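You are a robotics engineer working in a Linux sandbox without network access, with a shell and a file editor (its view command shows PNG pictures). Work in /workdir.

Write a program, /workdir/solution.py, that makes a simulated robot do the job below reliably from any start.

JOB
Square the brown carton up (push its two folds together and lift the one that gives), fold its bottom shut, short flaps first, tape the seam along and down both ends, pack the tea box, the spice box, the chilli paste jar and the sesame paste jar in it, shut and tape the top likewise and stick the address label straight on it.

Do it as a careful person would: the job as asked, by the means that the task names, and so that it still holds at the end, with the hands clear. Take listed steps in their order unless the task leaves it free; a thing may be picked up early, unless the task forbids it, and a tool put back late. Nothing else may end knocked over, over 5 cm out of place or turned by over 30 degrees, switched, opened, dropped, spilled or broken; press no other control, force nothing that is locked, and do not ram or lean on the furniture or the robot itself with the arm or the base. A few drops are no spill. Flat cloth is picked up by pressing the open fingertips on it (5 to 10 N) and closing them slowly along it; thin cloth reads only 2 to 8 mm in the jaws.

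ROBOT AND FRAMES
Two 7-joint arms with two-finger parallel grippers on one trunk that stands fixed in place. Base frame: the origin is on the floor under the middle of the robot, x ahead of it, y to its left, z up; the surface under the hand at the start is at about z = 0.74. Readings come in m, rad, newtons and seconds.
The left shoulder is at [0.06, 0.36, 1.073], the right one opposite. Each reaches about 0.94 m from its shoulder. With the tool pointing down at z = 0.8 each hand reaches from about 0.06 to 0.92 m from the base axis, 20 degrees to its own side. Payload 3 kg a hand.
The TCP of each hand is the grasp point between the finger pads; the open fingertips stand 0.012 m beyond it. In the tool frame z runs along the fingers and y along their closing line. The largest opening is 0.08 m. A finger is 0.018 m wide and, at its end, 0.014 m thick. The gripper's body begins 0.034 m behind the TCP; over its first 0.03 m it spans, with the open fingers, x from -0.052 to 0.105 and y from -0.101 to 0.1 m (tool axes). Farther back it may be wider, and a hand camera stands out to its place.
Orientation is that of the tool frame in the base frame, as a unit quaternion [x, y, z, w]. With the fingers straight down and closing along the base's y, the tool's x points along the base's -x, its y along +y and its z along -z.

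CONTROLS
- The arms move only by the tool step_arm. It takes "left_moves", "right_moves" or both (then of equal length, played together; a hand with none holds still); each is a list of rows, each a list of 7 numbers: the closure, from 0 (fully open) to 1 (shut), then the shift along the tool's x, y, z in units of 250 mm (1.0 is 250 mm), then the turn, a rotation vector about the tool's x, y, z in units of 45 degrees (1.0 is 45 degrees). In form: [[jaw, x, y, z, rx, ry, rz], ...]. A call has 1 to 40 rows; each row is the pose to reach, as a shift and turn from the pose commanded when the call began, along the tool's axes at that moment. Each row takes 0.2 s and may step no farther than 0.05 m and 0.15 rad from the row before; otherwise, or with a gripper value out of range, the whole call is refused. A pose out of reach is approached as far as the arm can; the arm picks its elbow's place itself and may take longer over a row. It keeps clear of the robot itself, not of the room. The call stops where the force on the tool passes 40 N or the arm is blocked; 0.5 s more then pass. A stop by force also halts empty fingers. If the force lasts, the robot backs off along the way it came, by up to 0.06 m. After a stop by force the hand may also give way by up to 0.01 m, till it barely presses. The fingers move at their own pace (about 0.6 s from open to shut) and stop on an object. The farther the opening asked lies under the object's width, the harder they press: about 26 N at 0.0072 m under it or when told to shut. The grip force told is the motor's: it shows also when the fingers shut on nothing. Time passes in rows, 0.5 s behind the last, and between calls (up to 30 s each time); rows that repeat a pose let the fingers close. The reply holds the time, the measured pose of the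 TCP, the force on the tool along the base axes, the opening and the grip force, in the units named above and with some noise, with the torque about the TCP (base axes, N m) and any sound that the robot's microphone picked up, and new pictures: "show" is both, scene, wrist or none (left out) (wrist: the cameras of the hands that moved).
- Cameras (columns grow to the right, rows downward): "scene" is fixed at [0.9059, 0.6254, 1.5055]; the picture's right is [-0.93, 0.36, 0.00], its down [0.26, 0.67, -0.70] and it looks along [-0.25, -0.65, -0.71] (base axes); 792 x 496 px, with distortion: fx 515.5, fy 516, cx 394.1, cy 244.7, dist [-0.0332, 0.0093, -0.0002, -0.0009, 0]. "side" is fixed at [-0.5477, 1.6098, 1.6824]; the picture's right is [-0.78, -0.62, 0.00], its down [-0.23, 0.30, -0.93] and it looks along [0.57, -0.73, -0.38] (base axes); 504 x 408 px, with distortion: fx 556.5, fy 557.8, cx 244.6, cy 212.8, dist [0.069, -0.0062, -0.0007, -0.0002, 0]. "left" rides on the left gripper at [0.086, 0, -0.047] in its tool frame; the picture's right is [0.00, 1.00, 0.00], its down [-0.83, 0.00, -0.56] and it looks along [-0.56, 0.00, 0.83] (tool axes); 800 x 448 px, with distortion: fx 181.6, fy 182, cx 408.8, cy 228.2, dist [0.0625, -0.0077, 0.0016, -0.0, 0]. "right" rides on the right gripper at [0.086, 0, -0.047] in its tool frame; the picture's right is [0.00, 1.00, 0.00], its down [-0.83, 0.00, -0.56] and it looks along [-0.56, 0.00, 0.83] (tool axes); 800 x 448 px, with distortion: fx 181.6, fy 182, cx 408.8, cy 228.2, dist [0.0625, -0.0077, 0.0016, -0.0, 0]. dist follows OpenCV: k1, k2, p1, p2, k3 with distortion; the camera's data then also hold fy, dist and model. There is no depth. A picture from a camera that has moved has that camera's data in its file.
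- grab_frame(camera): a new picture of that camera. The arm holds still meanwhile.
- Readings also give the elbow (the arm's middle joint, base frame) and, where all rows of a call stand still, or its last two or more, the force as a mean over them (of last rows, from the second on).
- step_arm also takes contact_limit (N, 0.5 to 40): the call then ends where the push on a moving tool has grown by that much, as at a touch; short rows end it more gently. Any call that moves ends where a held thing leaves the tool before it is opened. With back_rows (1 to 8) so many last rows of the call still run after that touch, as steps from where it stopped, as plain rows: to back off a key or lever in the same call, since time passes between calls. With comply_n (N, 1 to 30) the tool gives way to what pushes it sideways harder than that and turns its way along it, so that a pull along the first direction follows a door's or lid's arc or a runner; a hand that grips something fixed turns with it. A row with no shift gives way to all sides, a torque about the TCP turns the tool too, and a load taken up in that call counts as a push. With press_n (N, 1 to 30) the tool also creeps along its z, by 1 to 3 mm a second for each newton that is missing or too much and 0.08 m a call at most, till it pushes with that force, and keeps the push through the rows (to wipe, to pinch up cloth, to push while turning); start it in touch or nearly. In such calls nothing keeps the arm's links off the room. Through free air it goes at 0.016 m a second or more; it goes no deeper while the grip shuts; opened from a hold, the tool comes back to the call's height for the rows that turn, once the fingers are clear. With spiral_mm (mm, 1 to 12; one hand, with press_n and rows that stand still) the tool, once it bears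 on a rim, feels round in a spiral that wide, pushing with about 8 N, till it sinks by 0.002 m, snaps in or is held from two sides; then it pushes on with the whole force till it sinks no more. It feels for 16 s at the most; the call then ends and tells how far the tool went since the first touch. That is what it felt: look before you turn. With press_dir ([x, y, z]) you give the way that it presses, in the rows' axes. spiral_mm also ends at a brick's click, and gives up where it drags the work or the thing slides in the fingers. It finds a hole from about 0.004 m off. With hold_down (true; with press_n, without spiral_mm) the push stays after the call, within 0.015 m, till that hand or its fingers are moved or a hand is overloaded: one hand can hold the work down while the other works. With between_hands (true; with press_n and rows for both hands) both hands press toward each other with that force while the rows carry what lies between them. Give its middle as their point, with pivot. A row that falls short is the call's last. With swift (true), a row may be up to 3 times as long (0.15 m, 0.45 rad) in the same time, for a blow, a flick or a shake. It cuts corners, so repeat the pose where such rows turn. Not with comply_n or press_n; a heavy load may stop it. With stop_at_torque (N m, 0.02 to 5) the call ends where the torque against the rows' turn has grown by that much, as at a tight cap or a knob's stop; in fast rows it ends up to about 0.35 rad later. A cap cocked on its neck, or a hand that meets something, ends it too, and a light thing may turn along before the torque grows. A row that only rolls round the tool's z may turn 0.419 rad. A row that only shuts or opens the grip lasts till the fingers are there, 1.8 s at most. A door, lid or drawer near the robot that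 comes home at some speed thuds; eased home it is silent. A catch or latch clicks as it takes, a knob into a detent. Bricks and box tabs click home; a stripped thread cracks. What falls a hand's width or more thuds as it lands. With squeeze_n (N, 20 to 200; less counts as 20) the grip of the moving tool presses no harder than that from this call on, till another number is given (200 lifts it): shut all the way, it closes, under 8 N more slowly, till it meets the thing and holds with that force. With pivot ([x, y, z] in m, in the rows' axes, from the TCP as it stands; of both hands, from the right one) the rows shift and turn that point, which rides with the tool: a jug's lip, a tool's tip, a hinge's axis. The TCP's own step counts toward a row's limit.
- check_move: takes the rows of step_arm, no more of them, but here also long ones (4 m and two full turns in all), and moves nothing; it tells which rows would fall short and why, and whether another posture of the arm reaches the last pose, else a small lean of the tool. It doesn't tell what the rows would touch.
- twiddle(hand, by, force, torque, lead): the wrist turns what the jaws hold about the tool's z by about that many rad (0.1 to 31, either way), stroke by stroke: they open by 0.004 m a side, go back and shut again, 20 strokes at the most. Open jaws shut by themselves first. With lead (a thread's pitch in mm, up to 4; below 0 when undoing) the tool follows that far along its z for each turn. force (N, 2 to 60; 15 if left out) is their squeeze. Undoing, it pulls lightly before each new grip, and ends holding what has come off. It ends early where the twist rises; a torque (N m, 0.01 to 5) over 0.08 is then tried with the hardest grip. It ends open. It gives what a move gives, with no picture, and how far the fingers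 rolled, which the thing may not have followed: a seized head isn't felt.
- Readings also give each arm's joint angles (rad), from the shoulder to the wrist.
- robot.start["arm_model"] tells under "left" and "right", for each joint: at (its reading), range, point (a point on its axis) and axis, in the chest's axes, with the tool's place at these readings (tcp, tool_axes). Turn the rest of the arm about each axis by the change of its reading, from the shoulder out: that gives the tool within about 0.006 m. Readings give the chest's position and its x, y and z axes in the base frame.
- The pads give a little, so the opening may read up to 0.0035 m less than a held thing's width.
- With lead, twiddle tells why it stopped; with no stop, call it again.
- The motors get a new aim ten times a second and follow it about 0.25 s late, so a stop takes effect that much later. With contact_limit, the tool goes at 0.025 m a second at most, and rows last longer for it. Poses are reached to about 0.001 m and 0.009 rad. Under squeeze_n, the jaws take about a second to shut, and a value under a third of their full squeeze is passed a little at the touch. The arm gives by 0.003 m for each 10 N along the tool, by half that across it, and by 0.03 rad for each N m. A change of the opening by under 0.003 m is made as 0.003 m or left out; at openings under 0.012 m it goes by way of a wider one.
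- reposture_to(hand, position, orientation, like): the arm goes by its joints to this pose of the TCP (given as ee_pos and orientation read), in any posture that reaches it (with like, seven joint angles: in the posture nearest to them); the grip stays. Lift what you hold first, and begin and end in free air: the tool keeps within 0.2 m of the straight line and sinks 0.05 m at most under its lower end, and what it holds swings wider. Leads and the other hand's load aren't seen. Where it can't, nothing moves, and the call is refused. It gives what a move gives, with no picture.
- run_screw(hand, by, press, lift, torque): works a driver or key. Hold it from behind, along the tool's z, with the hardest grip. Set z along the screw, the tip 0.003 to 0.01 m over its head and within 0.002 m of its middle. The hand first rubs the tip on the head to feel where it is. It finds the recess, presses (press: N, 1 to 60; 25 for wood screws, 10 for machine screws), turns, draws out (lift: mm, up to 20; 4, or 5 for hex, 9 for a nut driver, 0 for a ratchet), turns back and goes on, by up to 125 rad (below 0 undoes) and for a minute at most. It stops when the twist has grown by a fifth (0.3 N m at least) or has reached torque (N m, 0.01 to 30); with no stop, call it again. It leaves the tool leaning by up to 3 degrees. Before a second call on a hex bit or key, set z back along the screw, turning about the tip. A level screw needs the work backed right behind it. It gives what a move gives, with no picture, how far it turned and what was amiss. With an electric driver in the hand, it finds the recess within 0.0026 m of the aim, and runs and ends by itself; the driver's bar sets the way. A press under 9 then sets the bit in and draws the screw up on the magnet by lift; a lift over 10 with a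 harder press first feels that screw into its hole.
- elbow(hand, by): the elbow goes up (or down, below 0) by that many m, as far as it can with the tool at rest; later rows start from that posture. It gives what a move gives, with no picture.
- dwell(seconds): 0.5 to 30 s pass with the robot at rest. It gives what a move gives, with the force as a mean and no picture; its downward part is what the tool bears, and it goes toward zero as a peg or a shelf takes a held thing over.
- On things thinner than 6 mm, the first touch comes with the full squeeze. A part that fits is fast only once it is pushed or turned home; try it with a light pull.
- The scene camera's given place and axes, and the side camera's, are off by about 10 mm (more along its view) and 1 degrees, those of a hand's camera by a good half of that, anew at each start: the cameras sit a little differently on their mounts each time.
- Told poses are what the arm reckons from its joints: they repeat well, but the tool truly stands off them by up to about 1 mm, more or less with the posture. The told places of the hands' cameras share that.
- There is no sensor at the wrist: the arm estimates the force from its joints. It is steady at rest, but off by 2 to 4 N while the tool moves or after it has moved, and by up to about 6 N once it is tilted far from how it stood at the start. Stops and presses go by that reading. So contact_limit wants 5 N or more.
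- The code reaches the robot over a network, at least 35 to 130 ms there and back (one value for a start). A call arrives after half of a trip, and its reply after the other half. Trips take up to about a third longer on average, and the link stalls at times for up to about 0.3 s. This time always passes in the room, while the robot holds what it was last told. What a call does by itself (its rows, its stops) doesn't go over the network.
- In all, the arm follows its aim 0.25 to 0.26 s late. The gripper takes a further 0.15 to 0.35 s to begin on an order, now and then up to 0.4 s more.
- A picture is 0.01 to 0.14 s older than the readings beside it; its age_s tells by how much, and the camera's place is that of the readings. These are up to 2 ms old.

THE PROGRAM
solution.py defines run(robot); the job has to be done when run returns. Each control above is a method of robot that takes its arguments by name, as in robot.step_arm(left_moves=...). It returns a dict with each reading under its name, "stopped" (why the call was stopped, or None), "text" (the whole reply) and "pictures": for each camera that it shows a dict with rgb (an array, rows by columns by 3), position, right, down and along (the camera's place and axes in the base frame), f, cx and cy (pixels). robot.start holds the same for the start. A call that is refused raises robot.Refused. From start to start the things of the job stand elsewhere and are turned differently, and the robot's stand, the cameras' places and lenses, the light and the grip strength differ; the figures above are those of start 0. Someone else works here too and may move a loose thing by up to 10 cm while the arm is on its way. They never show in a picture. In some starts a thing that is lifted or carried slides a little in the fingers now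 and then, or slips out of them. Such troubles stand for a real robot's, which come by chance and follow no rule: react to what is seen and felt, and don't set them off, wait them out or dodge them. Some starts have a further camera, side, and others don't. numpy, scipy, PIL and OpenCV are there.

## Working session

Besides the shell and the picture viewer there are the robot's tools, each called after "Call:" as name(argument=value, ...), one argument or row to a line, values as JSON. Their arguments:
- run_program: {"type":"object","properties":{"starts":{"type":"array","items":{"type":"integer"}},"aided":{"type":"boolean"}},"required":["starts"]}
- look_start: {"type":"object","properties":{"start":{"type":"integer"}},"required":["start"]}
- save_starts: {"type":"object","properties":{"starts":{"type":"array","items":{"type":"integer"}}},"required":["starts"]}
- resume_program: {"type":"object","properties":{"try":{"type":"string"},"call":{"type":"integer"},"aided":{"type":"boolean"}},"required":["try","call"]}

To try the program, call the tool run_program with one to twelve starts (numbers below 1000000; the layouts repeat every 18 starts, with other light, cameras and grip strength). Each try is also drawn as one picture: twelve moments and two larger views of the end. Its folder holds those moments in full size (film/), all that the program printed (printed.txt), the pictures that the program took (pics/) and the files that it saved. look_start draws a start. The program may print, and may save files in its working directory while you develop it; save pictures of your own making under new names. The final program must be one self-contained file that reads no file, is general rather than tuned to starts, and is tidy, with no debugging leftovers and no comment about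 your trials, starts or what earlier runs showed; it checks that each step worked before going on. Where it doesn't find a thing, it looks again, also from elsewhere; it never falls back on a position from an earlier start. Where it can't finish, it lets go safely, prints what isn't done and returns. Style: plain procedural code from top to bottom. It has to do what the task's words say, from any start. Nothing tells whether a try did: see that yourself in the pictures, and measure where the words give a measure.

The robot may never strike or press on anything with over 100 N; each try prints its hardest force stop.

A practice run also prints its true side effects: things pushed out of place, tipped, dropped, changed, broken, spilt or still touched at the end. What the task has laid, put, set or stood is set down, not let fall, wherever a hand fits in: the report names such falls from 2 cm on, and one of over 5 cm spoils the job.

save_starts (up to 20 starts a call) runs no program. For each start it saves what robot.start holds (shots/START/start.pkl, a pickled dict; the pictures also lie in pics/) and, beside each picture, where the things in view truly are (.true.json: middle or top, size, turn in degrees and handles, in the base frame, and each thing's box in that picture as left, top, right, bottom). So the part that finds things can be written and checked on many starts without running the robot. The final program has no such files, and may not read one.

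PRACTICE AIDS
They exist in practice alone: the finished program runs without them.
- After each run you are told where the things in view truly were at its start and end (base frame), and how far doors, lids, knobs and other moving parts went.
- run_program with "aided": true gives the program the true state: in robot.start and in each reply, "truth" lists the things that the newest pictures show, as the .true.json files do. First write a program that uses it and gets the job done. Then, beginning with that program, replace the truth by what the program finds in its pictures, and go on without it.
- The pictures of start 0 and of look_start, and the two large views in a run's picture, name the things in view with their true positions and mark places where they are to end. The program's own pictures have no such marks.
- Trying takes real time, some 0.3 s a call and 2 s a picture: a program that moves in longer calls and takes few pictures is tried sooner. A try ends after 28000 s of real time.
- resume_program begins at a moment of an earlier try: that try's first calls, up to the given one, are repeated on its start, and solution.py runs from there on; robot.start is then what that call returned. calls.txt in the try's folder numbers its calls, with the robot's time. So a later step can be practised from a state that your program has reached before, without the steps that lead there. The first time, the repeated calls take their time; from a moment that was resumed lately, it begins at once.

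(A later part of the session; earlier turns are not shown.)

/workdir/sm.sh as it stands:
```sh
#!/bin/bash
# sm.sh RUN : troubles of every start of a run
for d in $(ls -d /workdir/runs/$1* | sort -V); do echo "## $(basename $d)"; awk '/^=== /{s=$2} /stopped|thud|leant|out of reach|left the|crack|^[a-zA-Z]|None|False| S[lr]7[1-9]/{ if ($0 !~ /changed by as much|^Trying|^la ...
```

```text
truly, at the start (base frame, m): brown carton middle [0.642, 0.006, 0.742], turned -78.0 degrees; tea box middle [0.889, 0.156, 0.777], turned -61.0 degrees; brown carton inside top [0.599, -0.003, 0.818], turned -78.0 degrees; spice box middle [0.777, 0.207, 0.775], turned -36.0 degrees; chilli paste jar middle [0.675, 0.218, 0.777], turned -146.0 degrees; sesame paste jar middle [0.57, 0.171, 0.773], turned 110.0 degrees; address label middle [0.929, -0.335, 0.815], turned -91.0 degrees; brown carton back bottom flap middle [0.588, -0.159, 0.751], turned to 0.0 degrees (shut 90.0, open 0.0); brown carton back wall middle [0.675, -0.14, 0.751], turned to 178.0 degrees (shut 90.0, open 0.0); brown carton front bottom flap middle [0.556, -0.013, 0.742], turned to 0.0 degrees (shut 90.0, open 0.0); brown carton left bottom flap middle [0.553, 0.018, 0.748], turned to 0.0 degrees (shut 90.0, open 0.0); brown carton back top flap middle [0.761, -0.121, 0.751], turned to 0.0 degrees (shut 90.0, open 0.0); brown carton left wall middle [0.636, 0.036, 0.748], turned to 2.0 degrees (shut 90.0, open 0.0); brown carton front top flap middle [0.729, 0.026, 0.742], turned to 0.0 degrees (shut 90.0, open 0.0); brown carton left top flap middle [0.719, 0.054, 0.748], turned to 0.0 degrees (shut 90.0, open 0.0)
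truly, at the end (base frame, m): brown carton middle [0.603, -0.045, 0.792], turned 179.0 degrees; tea box middle [0.559, 0.065, 0.785], turned 89.0 degrees; brown carton inside top [0.604, 0.032, 0.748], turned 179.0 degrees; spice box middle [0.645, 0.064, 0.782], turned -91.0 degrees; chilli paste jar middle [0.645, -0.006, 0.784], turned 120.0 degrees; sesame paste jar middle [0.558, -0.005, 0.78], turned 117.0 degrees; address label middle [0.602, 0.065, 0.845], turned -91.0 degrees; red tape gun middle [0.693, -0.454, 0.769], turned 3.0 degrees; brown carton back top flap middle [0.599, 0.07, 0.843], turned to 90.2 degrees (shut 90.0, open 0.0); brown carton back wall middle [0.6, 0.109, 0.792], turned to 92.5 degrees (shut 90.0, open 0.0); brown carton right top flap middle [0.532, 0.035, 0.839], turned to 89.9 degrees (shut 90.0, open 0.0); brown carton left top flap middle [0.67, 0.029, 0.839], turned to 89.9 degrees (shut 90.0, open 0.0); brown carton front top flap middle [0.603, -0.007, 0.843], turned to 90.2 degrees (shut 90.0, open 0.0)
truly, parts that move: brown carton back bottom flap turns from 90 (shut) to 0 (open) degrees: 0 at the start, 0 to 90.3 on the way, 90 at the end; brown carton back wall turns from 90 (shut) to 0 (open) degrees: 178 at the start, 45 to 178 on the way, 92.5 at the end; brown carton front bottom flap turns from 90 (shut) to 0 (open) degrees: 0 at the start, 0 to 90.3 on the way, 90 at the end; brown carton left bottom flap turns from 90 (shut) to 0 (open) degrees: 0 at the start, 0 to 110.7 on the way, 89.7 at the end; brown carton back top flap turns from 90 (shut) to 0 (open) degrees: 0 at the start, -100 to 90.3 on the way, 90.2 at the end; brown carton left wall turns from 90 (shut) to 0 (open) degrees: 2 at the start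, 2 to 135 on the way, 87.5 at the end; brown carton front top flap turns from 90 (shut) to 0 (open) degrees: 0 at the start, -100.5 to 90.3 on the way, 90.2 at the end; brown carton left top flap turns from 90 (shut) to 0 (open) degrees: 0 at the start, -100.9 to 102.5 on the way, 89.9 at the end

start 41: the program ran to its end; ended at 964 s after 413 calls; force stops 1, the hardest at 40 N; side effects: none; picture: runs/090_start41/film.png
truly, at the start (base frame, m): brown carton middle [0.595, -0.055, 0.742], turned -90.0 degrees; tea box middle [0.774, 0.159, 0.777], turned 61.0 degrees; brown carton inside top [0.55, -0.055, 0.818], turned -90.0 degrees; spice box middle [0.573, 0.183, 0.775], turned -171.0 degrees; chilli paste jar middle [0.437, 0.126, 0.777], turned -61.0 degrees; sesame paste jar middle [0.687, 0.281, 0.773], turned -143.0 degrees; address label middle [0.8, -0.36, 0.815], turned -90.0 degrees; brown carton back wall middle [0.595, -0.205, 0.751], turned to 178.0 degrees (shut 90.0, open 0.0); brown carton back bottom flap middle [0.506, -0.205, 0.751], turned to 0.0 degrees (shut 90.0, open 0.0); brown carton right bottom flap middle [0.51, -0.235, 0.744], turned to -0.0 degrees (shut 90.0, open 0.0); brown carton back top flap middle [0.684, -0.205, 0.751], turned to 0.0 degrees (shut 90.0, open 0.0); brown carton front bottom flap middle [0.506, -0.055, 0.742], turned to 0.0 degrees (shut 90.0, open 0.0); brown carton left wall middle [0.595, -0.025, 0.748], turned to 2.0 degrees (shut 90.0, open 0.0); red tape gun middle [0.629, -0.498, 0.769], turned 5.0 degrees; brown carton left bottom flap middle [0.51, -0.025, 0.748], turned to 0.0 degrees (shut 90.0, open 0.0); brown carton front top flap middle [0.684, -0.055,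 0.742], turned to 0.0 degrees (shut 90.0, open 0.0)
truly, at the end (base frame, m): brown carton middle [0.493, -0.074, 0.792], turned -126.0 degrees; tea box middle [0.386, -0.035, 0.784], turned 152.0 degrees; brown carton inside top [0.43, -0.03, 0.748], turned -126.0 degrees; spice box middle [0.422, 0.029, 0.782], turned -32.0 degrees; chilli paste jar middle [0.488, -0.016, 0.784], turned -4.0 degrees; sesame paste jar middle [0.449, -0.074, 0.779], turned -179.0 degrees; address label middle [0.8, -0.36, 0.815], turned -90.0 degrees; red tape gun middle [0.635, -0.476, 0.769], turned 6.0 degrees; brown carton front top flap middle [0.473, -0.06, 0.873], turned to 39.3 degrees (shut 90.0, open 0.0); brown carton right top flap middle [0.387, -0.087, 0.84], turned to 88.6 degrees (shut 90.0, open 0.0); label feeder middle [0.826, -0.36, 0.777], turned -90.0 degrees; brown carton right wall middle [0.366, -0.119, 0.792], turned to 87.5 degrees (shut 90.0, open 0.0); brown carton left top flap middle [0.47, 0.023, 0.84], turned to 88.4 degrees (shut 90.0, open 0.0); brown carton left wall middle [0.491, 0.055, 0.792], turned to 87.5 degrees (shut 90.0, open 0.0)
truly, parts that move: brown carton back wall turns from 90 (shut) to 0 (open) degrees: 178 at the start, 45.1 to 178 on the way, 92.5 at the end; brown carton back bottom flap turns from 90 (shut) to 0 (open) degrees: 0 at the start, 0 to 90.3 on the way, 90 at the end; brown carton right bottom flap turns from 90 (shut) to 0 (open) degrees: -0 at the start, -0 to 110 on the way, 89.7 at the end; brown carton back top flap turns from 90 (shut) to 0 (open) degrees: 0 at the start, -100.7 to 90.3 on the way, 46.7 at the end; brown carton front bottom flap turns from 90 (shut) to 0 (open) degrees: 0 at the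 start, 0 to 90.3 on the way, 90 at the end; brown carton left wall turns from 90 (shut) to 0 (open) degrees: 2 at the start, 2 to 134.9 on the way, 87.5 at the end; brown carton left bottom flap turns from 90 (shut) to 0 (open) degrees: 0 at the start, 0 to 108.5 on the way, 89.7 at the end; brown carton front top flap turns from 90 (shut) to 0 (open) degrees: 0 at the start, -101.1 to 90.3 on the way, 39.3 at the end

start 42: the program ran to its end; ended at 843 s after 344 calls; force stops 1, the hardest at 40 N; side effects: none; picture: runs/090_start42/film.png
truly, at the start (base frame, m): brown carton middle [0.577, 0.01, 0.742], turned -83.0 degrees; tea box middle [0.406, 0.295, 0.777], turned -156.0 degrees; brown carton inside top [0.532, 0.004, 0.818], turned -83.0 degrees; spice box middle [0.574, 0.203, 0.775], turned -110.0 degrees; chilli paste jar middle [0.409, 0.186, 0.777], turned 53.0 degrees; sesame paste jar middle [0.662, 0.21, 0.773], turned -99.0 degrees; address label middle [0.771, -0.308, 0.815], turned -88.0 degrees; brown carton back bottom flap middle [0.507, -0.15, 0.751], turned to 0.0 degrees (shut 90.0, open 0.0); brown carton back wall middle [0.596, -0.139, 0.751], turned to 178.0 degrees (shut 90.0, open 0.0); brown carton front bottom flap middle [0.489, -0.001, 0.742], turned to 0.0 degrees (shut 90.0, open 0.0); brown carton back top flap middle [0.684, -0.128, 0.751], turned to 0.0 degrees (shut 90.0, open 0.0); brown carton left bottom flap middle [0.489, 0.029, 0.748], turned to 0.0 degrees (shut 90.0, open 0.0); brown carton left wall middle [0.573, 0.04, 0.748], turned to 2.0 degrees (shut 90.0, open 0.0); brown carton front top flap middle [0.665, 0.021, 0.742], turned to 0.0 degrees (shut 90.0, open 0.0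); brown carton left top flap middle [0.657, 0.051, 0.748], turned to 0.0 degrees (shut 90.0, open 0.0)
truly, at the end (base frame, m): brown carton middle [0.584, -0.046, 0.792], turned -180.0 degrees; tea box middle [0.538, 0.065, 0.785], turned 90.0 degrees; brown carton inside top [0.584, 0.031, 0.748], turned -180.0 degrees; spice box middle [0.622, 0.064, 0.782], turned -89.0 degrees; chilli paste jar middle [0.625, -0.007, 0.784], turned 59.0 degrees; sesame paste jar middle [0.538, -0.007, 0.78], turned -118.0 degrees; address label middle [0.58, 0.062, 0.845], turned -90.0 degrees; red tape gun middle [0.613, -0.439, 0.769], turned 4.0 degrees; brown carton back top flap middle [0.577, 0.07, 0.843], turned to 90.2 degrees (shut 90.0, open 0.0); brown carton back wall middle [0.577, 0.108, 0.792], turned to 92.5 degrees (shut 90.0, open 0.0); label feeder middle [0.797, -0.307, 0.777], turned -88.0 degrees; brown carton right top flap middle [0.512, 0.032, 0.839], turned to 89.9 degrees (shut 90.0, open 0.0); brown carton left top flap middle [0.649, 0.03, 0.839], turned to 89.9 degrees (shut 90.0, open 0.0); brown carton front top flap middle [0.584, -0.008, 0.843], turned to 90.2 degrees (shut 90.0, open 0.0)
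truly, parts that move: brown carton back bottom flap turns from 90 (shut) to 0 (open) degrees: 0 at the start, 0 to 90.3 on the way, 90 at the end; brown carton back wall turns from 90 (shut) to 0 (open) degrees: 178 at the start, 45 to 178 on the way, 92.5 at the end; brown carton front bottom flap turns from 90 (shut) to 0 (open) degrees: 0 at the start, 0 to 90.3 on the way, 90 at the end; brown carton back top flap turns from 90 (shut) to 0 (open) degrees: 0 at the start, -100.1 to 90.3 on the way, 90.2 at the end; brown carton left bottom flap turns from 90 (shut) to 0 (open) degrees: 0 at the start, 0 to 110.6 on the way, 89.7 at the end; brown carton left wall turns from 90 (shut) to 0 (open) degrees: 2 at the start, 2 to 135 on the way, 87.5 at the end; brown carton front top flap turns from 90 (shut) to 0 (open) degrees: 0 at the start, -100.3 to 90.3 on the way, 90.2 at the end; brown carton left top flap turns from 90 (shut) to 0 (open) degrees: 0 at the start, -101 to 102.4 on the way, 89.9 at the end

start 43: the program ran to its end; ended at 857 s after 339 calls; force stops 0; side effects: none; picture: runs/090_start43/film.png
truly, at the start (base frame, m): brown carton middle [0.52, 0.027, 0.742], turned -2.0 degrees; tea box middle [0.438, 0.341, 0.777], turned -123.0 degrees; brown carton inside top [0.518, -0.017, 0.818], turned -2.0 degrees; spice box middle [0.753, 0.223, 0.775], turned -30.0 degrees; chilli paste jar middle [0.63, 0.232, 0.777], turned -170.0 degrees; sesame paste jar middle [0.513, 0.245, 0.773], turned -112.0 degrees; address label middle [0.714, -0.24, 0.815], turned -102.0 degrees; label feeder middle [0.74, -0.245, 0.777], turned -102.0 degrees; brown carton back bottom flap middle [0.666, -0.067, 0.751], turned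 to 0.0 degrees (shut 90.0, open 0.0); brown carton front bottom flap middle [0.516, -0.061, 0.742], turned to 0.0 degrees (shut 90.0, open 0.0); brown carton left top flap middle [0.493, 0.113, 0.748], turned to 0.0 degrees (shut 90.0, open 0.0); brown carton back wall middle [0.67, 0.022, 0.751], turned to 178.0 degrees (shut 90.0, open 0.0); brown carton front top flap middle [0.523, 0.116, 0.742], turned to 0.0 degrees (shut 90.0, open 0.0); brown carton left bottom flap middle [0.487, -0.056, 0.748], turned to 0.0 degrees (shut 90.0, open 0.0); brown carton back top flap middle [0.673, 0.111, 0.751], turned to 0.0 degrees (shut 90.0, open 0.0); red tape gun middle [0.616, -0.419, 0.769], turned 7.0 degrees
truly, at the end (base frame, m): brown carton middle [0.584, -0.045, 0.792], turned -180.0 degrees; tea box middle [0.539, 0.066, 0.785], turned -89.0 degrees; brown carton inside top [0.583, 0.032, 0.748], turned -180.0 degrees; spice box middle [0.622, 0.065, 0.782], turned -90.0 degrees; chilli paste jar middle [0.624, -0.005, 0.784], turned -149.0 degrees; sesame paste jar middle [0.538, -0.005, 0.78], turned -107.0 degrees; address label middle [0.577, 0.064, 0.845], turned -90.0 degrees; red tape gun middle [0.617, -0.4, 0.769], turned 8.0 degrees; brown carton back top flap middle [0.577, 0.071, 0.843], turned to 90.2 degrees (shut 90.0, open 0.0); label feeder middle [0.739, -0.246, 0.777], turned -101.0 degrees; brown carton back wall middle [0.577, 0.109, 0.792], turned to 92.4 degrees (shut 90.0, open 0.0); brown carton right top flap middle [0.512, 0.033, 0.839], turned to 89.9 degrees (shut 90.0, open 0.0); brown carton left top flap middle [0.649, 0.031, 0.839], turned to 89.9 degrees (shut 90.0, open 0.0); brown carton front top flap middle [0.583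, -0.006, 0.843], turned to 90.2 degrees (shut 90.0, open 0.0)
truly, parts that move: brown carton back bottom flap turns from 90 (shut) to 0 (open) degrees: 0 at the start, 0 to 90.3 on the way, 90 at the end; brown carton front bottom flap turns from 90 (shut) to 0 (open) degrees: 0 at the start, 0 to 90.3 on the way, 90 at the end; brown carton left top flap turns from 90 (shut) to 0 (open) degrees: 0 at the start, -101.3 to 102.5 on the way, 89.9 at the end; brown carton back wall turns from 90 (shut) to 0 (open) degrees: 178 at the start, 45 to 178 on the way, 92.4 at the end; brown carton front top flap turns from 90 (shut) to 0 (open) degrees: 0 at the start, -100.7 to 90.3 on the way, 90.2 at the end; brown carton left bottom flap turns from 90 (shut) to 0 (open) degrees: 0 at the start, 0 to 107.7 on the way, 89.7 at the end; brown carton back top flap turns from 90 (shut) to 0 (open) degrees: 0 at the start, -100.2 to 90.3 on the way, 90.2 at the end; brown carton left wall turns from 90 (shut) to 0 (open) degrees: 2 at the start, 2 to 135 on the way, 87.6 at the end

start 44: the program ran to its end; ended at 842 s after 339 calls; force stops 0; side effects: none; picture: runs/090_start44/film.png
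truly, at the start (base frame, m): brown carton middle [0.624, -0.103, 0.742], turned -83.0 degrees; tea box middle [0.631, 0.087, 0.777], turned 116.0 degrees; brown carton inside top [0.579, -0.108, 0.818], turned -83.0 degrees; spice box middle [0.519, 0.193, 0.775], turned 60.0 degrees; chilli paste jar middle [0.805, 0.118, 0.777], turned 128.0 degrees; sesame paste jar middle [0.616, 0.181, 0.773], turned 35.0 degrees; address label middle [0.891, -0.436, 0.815], turned -74.0 degrees; brown carton back wall middle [0.641, -0.252, 0.751], turned to 178.0 degrees (shut 90.0, open 0.0); brown carton back bottom flap middle [0.553, -0.262, 0.751], turned to 0.0 degrees (shut 90.0, open 0.0); brown carton back top flap middle [0.729, -0.242, 0.751], turned to 0.0 degrees (shut 90.0, open 0.0); brown carton front bottom flap middle [0.535, -0.113, 0.742], turned to 0.0 degrees (shut 90.0, open 0.0); brown carton left wall middle [0.62, -0.073, 0.748], turned to 2.0 degrees (shut 90.0, open 0.0); brown carton left bottom flap middle [0.536, -0.083, 0.748], turned to 0.0 degrees (shut 90.0, open 0.0); red tape gun middle [0.678, -0.526, 0.769], turned -5.0 degrees; brown carton front top flap middle [0.712, -0.093, 0.742], turned to 0.0 degrees (shut 90.0, open 0.0); brown carton left top flap middle [0.705, -0.063, 0.748], turned to 0.0 degrees (shut 90.0, open 0.0)
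truly, at the end (base frame, m): brown carton middle [0.603, -0.045, 0.792], turned 179.0 degrees; tea box middle [0.559, 0.067, 0.785], turned 89.0 degrees; brown carton inside top [0.604, 0.031, 0.748], turned 179.0 degrees; spice box middle [0.644, 0.065, 0.782], turned 89.0 degrees; chilli paste jar middle [0.646, -0.006, 0.784], turned 139.0 degrees; sesame paste jar middle [0.558, -0.004, 0.78], turned 45.0 degrees; address label middle [0.602, 0.064, 0.845], turned -91.0 degrees; brown carton back top flap middle [0.598, 0.07, 0.843], turned to 90.2 degrees (shut 90.0, open 0.0); brown carton back wall middle [0.599, 0.108, 0.792], turned to 92.6 degrees (shut 90.0, open 0.0); red tape gun middle [0.698, -0.511, 0.769], turned -9.0 degrees; brown carton right top flap middle [0.532, 0.034, 0.839], turned to 89.9 degrees (shut 90.0, open 0.0); brown carton left top flap middle [0.669, 0.029, 0.839], turned to 89.9 degrees (shut 90.0, open 0.0); brown carton front top flap middle [0.603, -0.007, 0.843], turned to 90.2 degrees (shut 90.0, open 0.0)
truly, parts that move: brown carton back wall turns from 90 (shut) to 0 (open) degrees: 178 at the start, 45 to 178 on the way, 92.6 at the end; brown carton back bottom flap turns from 90 (shut) to 0 (open) degrees: 0 at the start, 0 to 90.3 on the way, 90 at the end; brown carton back top flap turns from 90 (shut) to 0 (open) degrees: 0 at the start, -100.4 to 90.3 on the way, 90.2 at the end; brown carton front bottom flap turns from 90 (shut) to 0 (open) degrees: 0 at the start, 0 to 90.4 on the way, 90 at the end; brown carton left wall turns from 90 (shut) to 0 (open) degrees: 2 at the start, 2 to 135 on the way, 87.4 at the end; brown carton left bottom flap turns from 90 (shut) to 0 (open) degrees: 0 at the start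, 0 to 109.8 on the way, 89.7 at the end; brown carton front top flap turns from 90 (shut) to 0 (open) degrees: 0 at the start, -100.8 to 90.3 on the way, 90.2 at the end; brown carton left top flap turns from 90 (shut) to 0 (open) degrees: 0 at the start, -101.6 to 102.5 on the way, 89.9 at the end

start 45: the program ran to its end; ended at 849 s after 336 calls; force stops 0; side effects: none; picture: runs/090_start45/film.png
truly, at the start (base frame, m): brown carton middle [0.627, 0.029, 0.742], turned -71.0 degrees; tea box middle [0.671, 0.327, 0.777], turned -81.0 degrees; brown carton inside top [0.585, 0.015, 0.818], turned -71.0 degrees; spice box middle [0.637, 0.213, 0.775], turned 142.0 degrees; chilli paste jar middle [0.866, 0.181, 0.777], turned -15.0 degrees; sesame paste jar middle [0.759, 0.247, 0.773], turned 84.0 degrees; address label middle [0.916, -0.255, 0.815], turned -91.0 degrees; brown carton back bottom flap middle [0.592, -0.141, 0.751], turned to 0.0 degrees (shut 90.0, open 0.0); brown carton right bottom flap middle [0.606, -0.168, 0.744], turned to -0.0 degrees (shut 90.0, open 0.0); brown carton back wall middle [0.676, -0.112, 0.751], turned to 178.0 degrees (shut 90.0, open 0.0); brown carton right wall middle [0.686, -0.141, 0.744], turned to 2.0 degrees (shut 90.0, open 0.0); red tape gun middle [0.709, -0.31, 0.769], turned 17.0 degrees; brown carton back top flap middle [0.76, -0.083, 0.751], turned to 0.0 degrees (shut 90.0, open 0.0); brown carton right top flap middle [0.766, -0.113, 0.744], turned to -0.0 degrees (shut 90.0, open 0.0); brown carton front bottom flap middle [0.543, 0.0, 0.742], turned to 0.0 degrees (shut 90.0, open 0.0); brown carton left bottom flap middle [0.537, 0.03, 0.748], turned to 0.0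 degrees (shut 90.0, open 0.0)
truly, at the end (base frame, m): brown carton middle [0.603, -0.046, 0.792], turned 179.0 degrees; tea box middle [0.558, 0.069, 0.785], turned -91.0 degrees; brown carton inside top [0.605, 0.031, 0.748], turned 179.0 degrees; spice box middle [0.646, 0.062, 0.782], turned 89.0 degrees; chilli paste jar middle [0.645, -0.008, 0.784], turned -83.0 degrees; sesame paste jar middle [0.559, -0.006, 0.78], turned 88.0 degrees; address label middle [0.601, 0.063, 0.845], turned -91.0 degrees; red tape gun middle [0.709, -0.31, 0.769], turned 18.0 degrees; brown carton back top flap middle [0.599, 0.07, 0.843], turned to 90.2 degrees (shut 90.0, open 0.0); brown carton back wall middle [0.6, 0.108, 0.792], turned to 92.6 degrees (shut 90.0, open 0.0); brown carton right top flap middle [0.533, 0.034, 0.839], turned to 89.9 degrees (shut 90.0, open 0.0); brown carton left top flap middle [0.67, 0.028, 0.839], turned to 89.9 degrees (shut 90.0, open 0.0); brown carton front top flap middle [0.604, -0.007, 0.843], turned to 90.2 degrees (shut 90.0, open 0.0)
truly, parts that move: brown carton back bottom flap turns from 90 (shut) to 0 (open) degrees: 0 at the start, 0 to 90.3 on the way, 90 at the end; brown carton right bottom flap turns from 90 (shut) to 0 (open) degrees: -0 at the start, -0 to 108.4 on the way, 89.7 at the end; brown carton back wall turns from 90 (shut) to 0 (open) degrees: 178 at the start, 45 to 178 on the way, 92.6 at the end; brown carton right wall turns from 90 (shut) to 0 (open) degrees: 2 at the start, 2 to 135 on the way, 87.4 at the end; brown carton back top flap turns from 90 (shut) to 0 (open) degrees: 0 at the start, -100.2 to 90.3 on the way, 90.2 at the end; brown carton right top flap turns from 90 (shut) to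 0 (open) degrees: -0 at the start, -101.4 to 98.7 on the way, 89.9 at the end; brown carton front bottom flap turns from 90 (shut) to 0 (open) degrees: 0 at the start, 0 to 90.3 on the way, 90 at the end; brown carton left bottom flap turns from 90 (shut) to 0 (open) degrees: 0 at the start, 0 to 110.8 on the way, 89.7 at the end

start 46: the program ran to its end; ended at 908 s after 383 calls; force stops 0; side effects: none; picture: runs/090_start46/film.png
truly, at the start (base frame, m): brown carton middle [0.534, 0.059, 0.742], turned -58.0 degrees; tea box middle [0.759, 0.346, 0.777], turned -4.0 degrees; brown carton inside top [0.496, 0.035, 0.818], turned -58.0 degrees; spice box middle [0.699, 0.123, 0.775], turned -81.0 degrees; chilli paste jar middle [0.493, 0.322, 0.777], turned -18.0 degrees; sesame paste jar middle [0.67, 0.245, 0.773], turned 37.0 degrees; address label middle [0.882, -0.263, 0.815], turned -89.0 degrees; brown carton back wall middle [0.614, -0.068, 0.751], turned to 178.0 degrees (shut 90.0, open 0.0); brown carton back bottom flap middle [0.538, -0.115, 0.751], turned to 0.0 degrees (shut 90.0, open 0.0); brown carton back top flap middle [0.689, -0.02, 0.751], turned to 0.0 degrees (shut 90.0, open 0.0); red tape gun middle [0.603, -0.403, 0.769], turned 22.0 degrees; label feeder middle [0.908, -0.262, 0.777], turned -89.0 degrees; brown carton left top flap middle [0.59, 0.13, 0.748], turned to 0.0 degrees (shut 90.0, open 0.0); brown carton front bottom flap middle [0.459, 0.012, 0.742], turned to 0.0 degrees (shut 90.0, open 0.0); brown carton front top flap middle [0.609, 0.106, 0.742], turned to 0.0 degrees (shut 90.0, open 0.0); brown carton left wall middle [0.518, 0.085, 0.748], turned to 2.0 degrees (shut 90.0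, open 0.0)
truly, at the end (base frame, m): brown carton middle [0.584, -0.045, 0.792], turned -180.0 degrees; tea box middle [0.538, 0.066, 0.785], turned -89.0 degrees; brown carton inside top [0.584, 0.032, 0.748], turned -180.0 degrees; spice box middle [0.623, 0.066, 0.782], turned -89.0 degrees; chilli paste jar middle [0.627, -0.005, 0.784], turned -13.0 degrees; sesame paste jar middle [0.537, -0.006, 0.78], turned 40.0 degrees; address label middle [0.58, 0.065, 0.845], turned -90.0 degrees; red tape gun middle [0.607, -0.383, 0.769], turned 20.0 degrees; brown carton back top flap middle [0.577, 0.071, 0.843], turned to 90.2 degrees (shut 90.0, open 0.0); brown carton back wall middle [0.577, 0.109, 0.792], turned to 92.6 degrees (shut 90.0, open 0.0); brown carton right top flap middle [0.512, 0.033, 0.839], turned to 89.9 degrees (shut 90.0, open 0.0); brown carton left top flap middle [0.649, 0.031, 0.839], turned to 89.9 degrees (shut 90.0, open 0.0); brown carton front top flap middle [0.584, -0.007, 0.843], turned to 90.2 degrees (shut 90.0, open 0.0)
truly, parts that move: brown carton back wall turns from 90 (shut) to 0 (open) degrees: 178 at the start, 45 to 178 on the way, 92.6 at the end; brown carton back bottom flap turns from 90 (shut) to 0 (open) degrees: 0 at the start, 0 to 90.3 on the way, 90 at the end; brown carton back top flap turns from 90 (shut) to 0 (open) degrees: 0 at the start, -100.2 to 90.3 on the way, 90.2 at the end; brown carton left top flap turns from 90 (shut) to 0 (open) degrees: 0 at the start, -100.9 to 102.5 on the way, 89.9 at the end; brown carton front bottom flap turns from 90 (shut) to 0 (open) degrees: 0 at the start, 0 to 90.4 on the way, 90 at the end; brown carton front top flap turns from 90 (shut) to 0 (open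) degrees: 0 at the start, -101.1 to 90.3 on the way, 90.2 at the end; brown carton left wall turns from 90 (shut) to 0 (open) degrees: 2 at the start, 2 to 135 on the way, 87.4 at the end; brown carton left bottom flap turns from 90 (shut) to 0 (open) degrees: 0 at the start, 0 to 112.1 on the way, 89.7 at the end

start 47: the program ran to its end; ended at 975 s after 404 calls; force stops 0; side effects: none; picture: runs/090_start47/film.png
truly, at the start (base frame, m): brown carton middle [0.666, -0.014, 0.742], turned -87.0 degrees; tea box middle [0.789, 0.19, 0.777], turned 177.0 degrees; brown carton inside top [0.621, -0.016, 0.818], turned -87.0 degrees; spice box middle [0.596, 0.204, 0.775], turned 147.0 degrees; chilli paste jar middle [0.699, 0.211, 0.777], turned 19.0 degrees; sesame paste jar middle [0.877, 0.136, 0.773], turned 173.0 degrees; address label middle [0.923, -0.302, 0.815], turned -88.0 degrees; brown carton back bottom flap middle [0.584, -0.168, 0.751], turned to 0.0 degrees (shut 90.0, open 0.0); brown carton right bottom flap middle [0.59, -0.198, 0.744], turned to -0.0 degrees (shut 90.0, open 0.0); brown carton back wall middle [0.673, -0.164, 0.751], turned to 178.0 degrees (shut 90.0, open 0.0); brown carton left bottom flap middle [0.58, 0.012, 0.748], turned to 0.0 degrees (shut 90.0, open 0.0); brown carton back top flap middle [0.762, -0.159, 0.751], turned to 0.0 degrees (shut 90.0, open 0.0); brown carton front bottom flap middle [0.577, -0.018, 0.742], turned to 0.0 degrees (shut 90.0, open 0.0); brown carton left wall middle [0.664, 0.016, 0.748], turned to 2.0 degrees (shut 90.0, open 0.0); brown carton left top flap middle [0.749, 0.02, 0.748], turned to 0.0 degrees (shut 90.0, open 0.0); brown carton front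 top flap middle [0.755, -0.01, 0.742], turned to 0.0 degrees (shut 90.0, open 0.0)
truly, at the end (base frame, m): brown carton middle [0.639, -0.045, 0.792], turned 176.0 degrees; tea box middle [0.602, 0.069, 0.785], turned 87.0 degrees; brown carton inside top [0.644, 0.032, 0.748], turned 176.0 degrees; spice box middle [0.685, 0.063, 0.782], turned 87.0 degrees; chilli paste jar middle [0.684, -0.007, 0.784], turned -70.0 degrees; sesame paste jar middle [0.596, -0.002, 0.78], turned -83.0 degrees; address label middle [0.642, 0.063, 0.845], turned -94.0 degrees; brown carton back top flap middle [0.64, 0.071, 0.843], turned to 90.2 degrees (shut 90.0, open 0.0); brown carton back wall middle [0.643, 0.109, 0.792], turned to 92.5 degrees (shut 90.0, open 0.0); brown carton right top flap middle [0.573, 0.038, 0.839], turned to 89.9 degrees (shut 90.0, open 0.0); brown carton right wall middle [0.534, 0.039, 0.792], turned to 87.5 degrees (shut 90.0, open 0.0); brown carton front top flap middle [0.642, -0.007, 0.843], turned to 90.2 degrees (shut 90.0, open 0.0)
truly, parts that move: brown carton back bottom flap turns from 90 (shut) to 0 (open) degrees: 0 at the start, 0 to 90.3 on the way, 90 at the end; brown carton right bottom flap turns from 90 (shut) to 0 (open) degrees: -0 at the start, -0 to 108.4 on the way, 89.7 at the end; brown carton back wall turns from 90 (shut) to 0 (open) degrees: 178 at the start, 45 to 178 on the way, 92.5 at the end; brown carton left bottom flap turns from 90 (shut) to 0 (open) degrees: 0 at the start, 0 to 109 on the way, 89.7 at the end; brown carton back top flap turns from 90 (shut) to 0 (open) degrees: 0 at the start, -100.2 to 90.3 on the way, 90.2 at the end; brown carton front bottom flap turns from 90 (shut) to 0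 (open) degrees: 0 at the start, 0 to 90.3 on the way, 90 at the end; brown carton left wall turns from 90 (shut) to 0 (open) degrees: 2 at the start, 2 to 135 on the way, 87.5 at the end; brown carton left top flap turns from 90 (shut) to 0 (open) degrees: 0 at the start, -101.6 to 102.5 on the way, 89.9 at the end

start 48: the program ran to its end; ended at 852 s after 347 calls; force stops 0; side effects: none; picture: runs/090_start48/film.png
truly, at the start (base frame, m): brown carton middle [0.464, -0.088, 0.742], turned -70.0 degrees; tea box middle [0.616, 0.083, 0.777], turned 78.0 degrees; brown carton inside top [0.422, -0.103, 0.818], turned -70.0 degrees; spice box middle [0.691, 0.199, 0.775], turned 61.0 degrees; chilli paste jar middle [0.732, -0.068, 0.777], turned 37.0 degrees; sesame paste jar middle [0.539, 0.223, 0.773], turned -160.0 degrees; address label middle [0.799, -0.436, 0.815], turned -84.0 degrees; brown carton back wall middle [0.516, -0.228, 0.751], turned to 178.0 degrees (shut 90.0, open 0.0); brown carton back bottom flap middle [0.433, -0.259, 0.751], turned to 0.0 degrees (shut 90.0, open 0.0); brown carton back top flap middle [0.599, -0.197, 0.751], turned to 0.0 degrees (shut 90.0, open 0.0); brown carton right top flap middle [0.606, -0.227, 0.744], turned to -0.0 degrees (shut 90.0, open 0.0); brown carton front bottom flap middle [0.38, -0.119, 0.742], turned to 0.0 degrees (shut 90.0, open 0.0); brown carton left wall middle [0.453, -0.06, 0.748], turned to 2.0 degrees (shut 90.0, open 0.0); brown carton front top flap middle [0.547, -0.057, 0.742], turned to 0.0 degrees (shut 90.0, open 0.0); brown carton left bottom flap middle [0.374, -0.089, 0.748], turned to 0.0 degrees (shut 90.0, open 0.0); red tape gun middle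 [0.552, -0.502, 0.769], turned 18.0 degrees
truly, at the end (base frame, m): brown carton middle [0.582, -0.043, 0.792], turned 179.0 degrees; tea box middle [0.537, 0.068, 0.785], turned 89.0 degrees; spice box middle [0.624, 0.067, 0.782], turned 90.0 degrees; chilli paste jar middle [0.624, -0.005, 0.784], turned 34.0 degrees; sesame paste jar middle [0.537, -0.003, 0.78], turned 111.0 degrees; address label middle [0.582, 0.065, 0.845], turned -90.0 degrees; red tape gun middle [0.575, -0.486, 0.769], turned 10.0 degrees; brown carton back top flap middle [0.578, 0.073, 0.843], turned to 90.2 degrees (shut 90.0, open 0.0); brown carton back wall middle [0.578, 0.111, 0.792], turned to 92.4 degrees (shut 90.0, open 0.0); brown carton right top flap middle [0.511, 0.036, 0.839], turned to 89.9 degrees (shut 90.0, open 0.0); brown carton left top flap middle [0.649, 0.032, 0.839], turned to 89.9 degrees (shut 90.0, open 0.0); label feeder middle [0.825, -0.433, 0.777], turned -84.0 degrees; brown carton front top flap middle [0.583, -0.005, 0.843], turned to 90.2 degrees (shut 90.0, open 0.0)
truly, parts that move: brown carton back wall turns from 90 (shut) to 0 (open) degrees: 178 at the start, 45 to 178 on the way, 92.4 at the end; brown carton back bottom flap turns from 90 (shut) to 0 (open) degrees: 0 at the start, 0 to 90.3 on the way, 90 at the end; brown carton back top flap turns from 90 (shut) to 0 (open) degrees: 0 at the start, -100.5 to 90.3 on the way, 90.2 at the end; brown carton right top flap turns from 90 (shut) to 0 (open) degrees: -0 at the start, -102 to 98.3 on the way, 89.9 at the end; brown carton front bottom flap turns from 90 (shut) to 0 (open) degrees: 0 at the start, 0 to 90.3 on the way, 90 at the end; brown carton left wall turns from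 90 (shut) to 0 (open) degrees: 2 at the start, 2 to 135 on the way, 87.6 at the end; brown carton front top flap turns from 90 (shut) to 0 (open) degrees: 0 at the start, -99.8 to 90.3 on the way, 90.2 at the end; brown carton left bottom flap turns from 90 (shut) to 0 (open) degrees: 0 at the start, 0 to 109.8 on the way, 89.7 at the end
```

```bash
cd /workdir && ./sm.sh 090 170 14
```

```text
## 090_start37
18: [268] r:567,-463,848 e6,-266,-1 F-2,-0,-0 w0 !!stopped in row 5 (right hand): the held thing left the tool; the commanded pose is now the measured one 
18: [278] r:565,-327,848 e4,-130,0 F-1,-1,-0 w0 !!stopped in row 8 (right hand): the held thing left the tool; the commanded pose is now the measured one 
18: [322] r:395,37,976 e-17,6,17 F-2,0,2 w27 !!stopped in row 2 (right hand): the force on the tool passed its limit at 48 N (the readings are from after the stop); the c
18: failed move:136 < roll_tape:1794 < tape_seam:1838 < go:2096 RuntimeError: stopped in row 2 (right hand): the force on the tool passed its limit at 48 N (the rea
18: [360] l:514,33,868 e3,3,16 F1,2,4 w52 !!stopped in row 3 (left hand): the force on the tool passed its limit at 42 N (the readings are from after the stop); the comma
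18: failed move:136 < roll_tape:1772 < tape_seam:1838 < go:2096 RuntimeError: stopped in row 3 (left hand): the force on the tool passed its limit at 42 N (the read
18: tape444557777777777000000567666766
18: failed tape_seam:1844 < go:2096 RuntimeError: the tape has gaps
19: label stuck [-0.1 0.1 -0.1] 0.92
## 090_start38
18: tape434446665666666000007777777776
18: failed tape_seam:1844 < go:2096 RuntimeError: the tape has gaps
19: label stuck [-1.3 0.5 0.1] 0.93
## 090_start39
1: * good sesame paste jar None (18 67) true 649,205,773 y86 t0 
1: * fallen sesame paste jar None (30 37 37 21) true 626,212,773 y85 t0 
1: * good chilli paste jar None (35 34) true 488,46,777 y-17 t0 
1: * good chilli paste jar None (35 34) true 488,46,777 y-17 t0 
1: * good chilli paste jar None (33 36) true 488,46,777 y-17 t0 
1: * good chilli paste jar None (34 40) true 488,46,777 y-17 t0 
1: * good chilli paste jar None (35 36) true 488,46,777 y-17 t0 
1: * good chilli paste jar None (34 37) true 488,46,777 y-17 t0 
1: * good chilli paste jar None (34 38) true 488,46,777 y-17 t0 
1: * good chilli paste jar None (34 34) true 488,46,777 y-17 t0 
1: * good chilli paste jar None (35 39) true 488,46,777 y-17 t0 
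1: * good chilli paste jar None (35 38) true 488,46,777 y-17 t0 
1: * good chilli paste jar None (32 34) true 488,46,777 y-17 t0 
1: * good chilli paste jar None (32 36) true 488,46,777 y-17 t0 
## 090_start40
19: label stuck [-0.1 0.3 0.1] 0.92
## 090_start41
3: [56] l:566,290,758 e-0,-14,0 F-0,-1,-1 w80 r:562,26,863 e-0,-5,6 F-2,2,3 w80 !!stopped in row 38 (right hand): the force on the tool passed its limit at 40 N (the read
3: failed move:136 < move_both:141 < push_folds:1105 < square_up:1118 RuntimeError: stopped in row 38 (right hand): the force on the tool passed its limit at 40 N (the re
18: failed press_wall:1745 < roll_tape:1788 < tape_seam:1838 < go:2096 RuntimeError: the roller does not bear on the carton
18: failed press_wall:1745 < roll_tape:1788 < tape_seam:1838 < go:2096 RuntimeError: the roller does not bear on the carton
18: [391] l:504,103,985 e-18,4,12 F-0,-1,0 w80 r:351,-169,989 e17,-4,15 F-2,2,2 w80 !!right hand out of reach, approached as far as the arm can: row 5 (row 5: joint 4 at 
18: failed move:136 < move_both:141 < swing_carton:1291 < push_carton:1310 RuntimeError: a pose was out of reach
18: [397] l:503,102,986 e-19,2,12 F-1,-2,1 w80 r:350,-169,988 e16,-5,14 F-2,2,1 w80 !!right hand out of reach, approached as far as the arm can: row 5 (row 5: joint 4 at 
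18: failed move:136 < move_both:141 < swing_carton:1291 < push_carton:1310 RuntimeError: a pose was out of reach
18: [403] l:504,103,985 e-18,3,11 F-0,-1,-1 w80 r:351,-169,989 e17,-4,15 F-1,3,1 w80 !!right hand out of reach, approached as far as the arm can: row 5 (row 5: joint 4 at
18: failed move:136 < move_both:141 < swing_carton:1291 < push_carton:1310 RuntimeError: a pose was out of reach
18: [409] l:504,103,985 e-19,3,11 F-0,0,-0 w80 r:350,-168,989 e16,-4,15 F-2,2,1 w80 !!right hand out of reach, approached as far as the arm can: row 5 (row 5: joint 4 at 
18: failed move:136 < move_both:141 < swing_carton:1291 < push_carton:1310 RuntimeError: a pose was out of reach
18: Could not tape the top: a pose was out of reach. 
## 090_start42
3: [50] l:573,47,764 e0,1,5 F0,0,-1 w40 r:599,-173,764 e0,0,6 F-2,-1,2 w40 !!stopped in row 4 (right hand): the force on the tool passed its limit at 40 N (the readings a
3: failed move:136 < move_both:141 < slide_flat:1073 < square_up:1114 RuntimeError: stopped in row 4 (right hand): the force on the tool passed its limit at 40 N (the rea
19: label stuck [-0.1 -1.4 -0.2] 0.92
## 090_start43
19: label stuck [-3.1 -0.6 -0.1] 0.92
## 090_start44
19: label stuck [ 1.2 -0.2 0. ] 0.92
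## 090_start45
19: label stuck [ 0.7 -1.8 0.4] 0.92
## 090_start46
8: [127] r:598,-197,948 F2,2,1 w0 !!stopped in row 23 (right hand): the held thing left the tool; the commanded pose is now the measured one 
8: failed move:136 < roll_tape:1801 < tape_seam:1838 < go:2096 RuntimeError: stopped in row 23 (right hand): the held thing left the tool; the commanded pose is no
14: [209] l:580,675,828 F-1,-0,0 w35 !!stopped in row 2 (left hand): the held thing left the tool; the commanded pose is now the measured one 
18: [291] r:583,-349,849 e6,-152,0 F2,0,1 w0 !!stopped in row 6 (right hand): the held thing left the tool; the commanded pose is now the measured one 
18: [301] r:583,-378,849 e6,-181,1 F1,-1,2 w0 !!stopped in row 5 (right hand): the held thing left the tool; the commanded pose is now the measured one 
19: label stuck [ 0.5 1.1 -0.7] 0.92
## 090_start47
1: [23] l:614,608,819 e-5,-136,-0 F-1,-1,2 w0 !!stopped in row 16 (left hand): the held thing left the tool; the commanded pose is now the measured one 
8: tape444456667777777000386667777777
8: failed tape_seam:1844 < go:2096 RuntimeError: the tape has gaps
19: label stuck [-0.6 -1.1 -0.6] 0.92
## 090_start48
8: [95] r:508,-380,849 e4,-183,0 F-1,-0,0 w0 !!stopped in row 8 (right hand): the held thing left the tool; the commanded pose is now the measured one 
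19: label stuck [ 2.4 -0.4 0.4] 0.93
```

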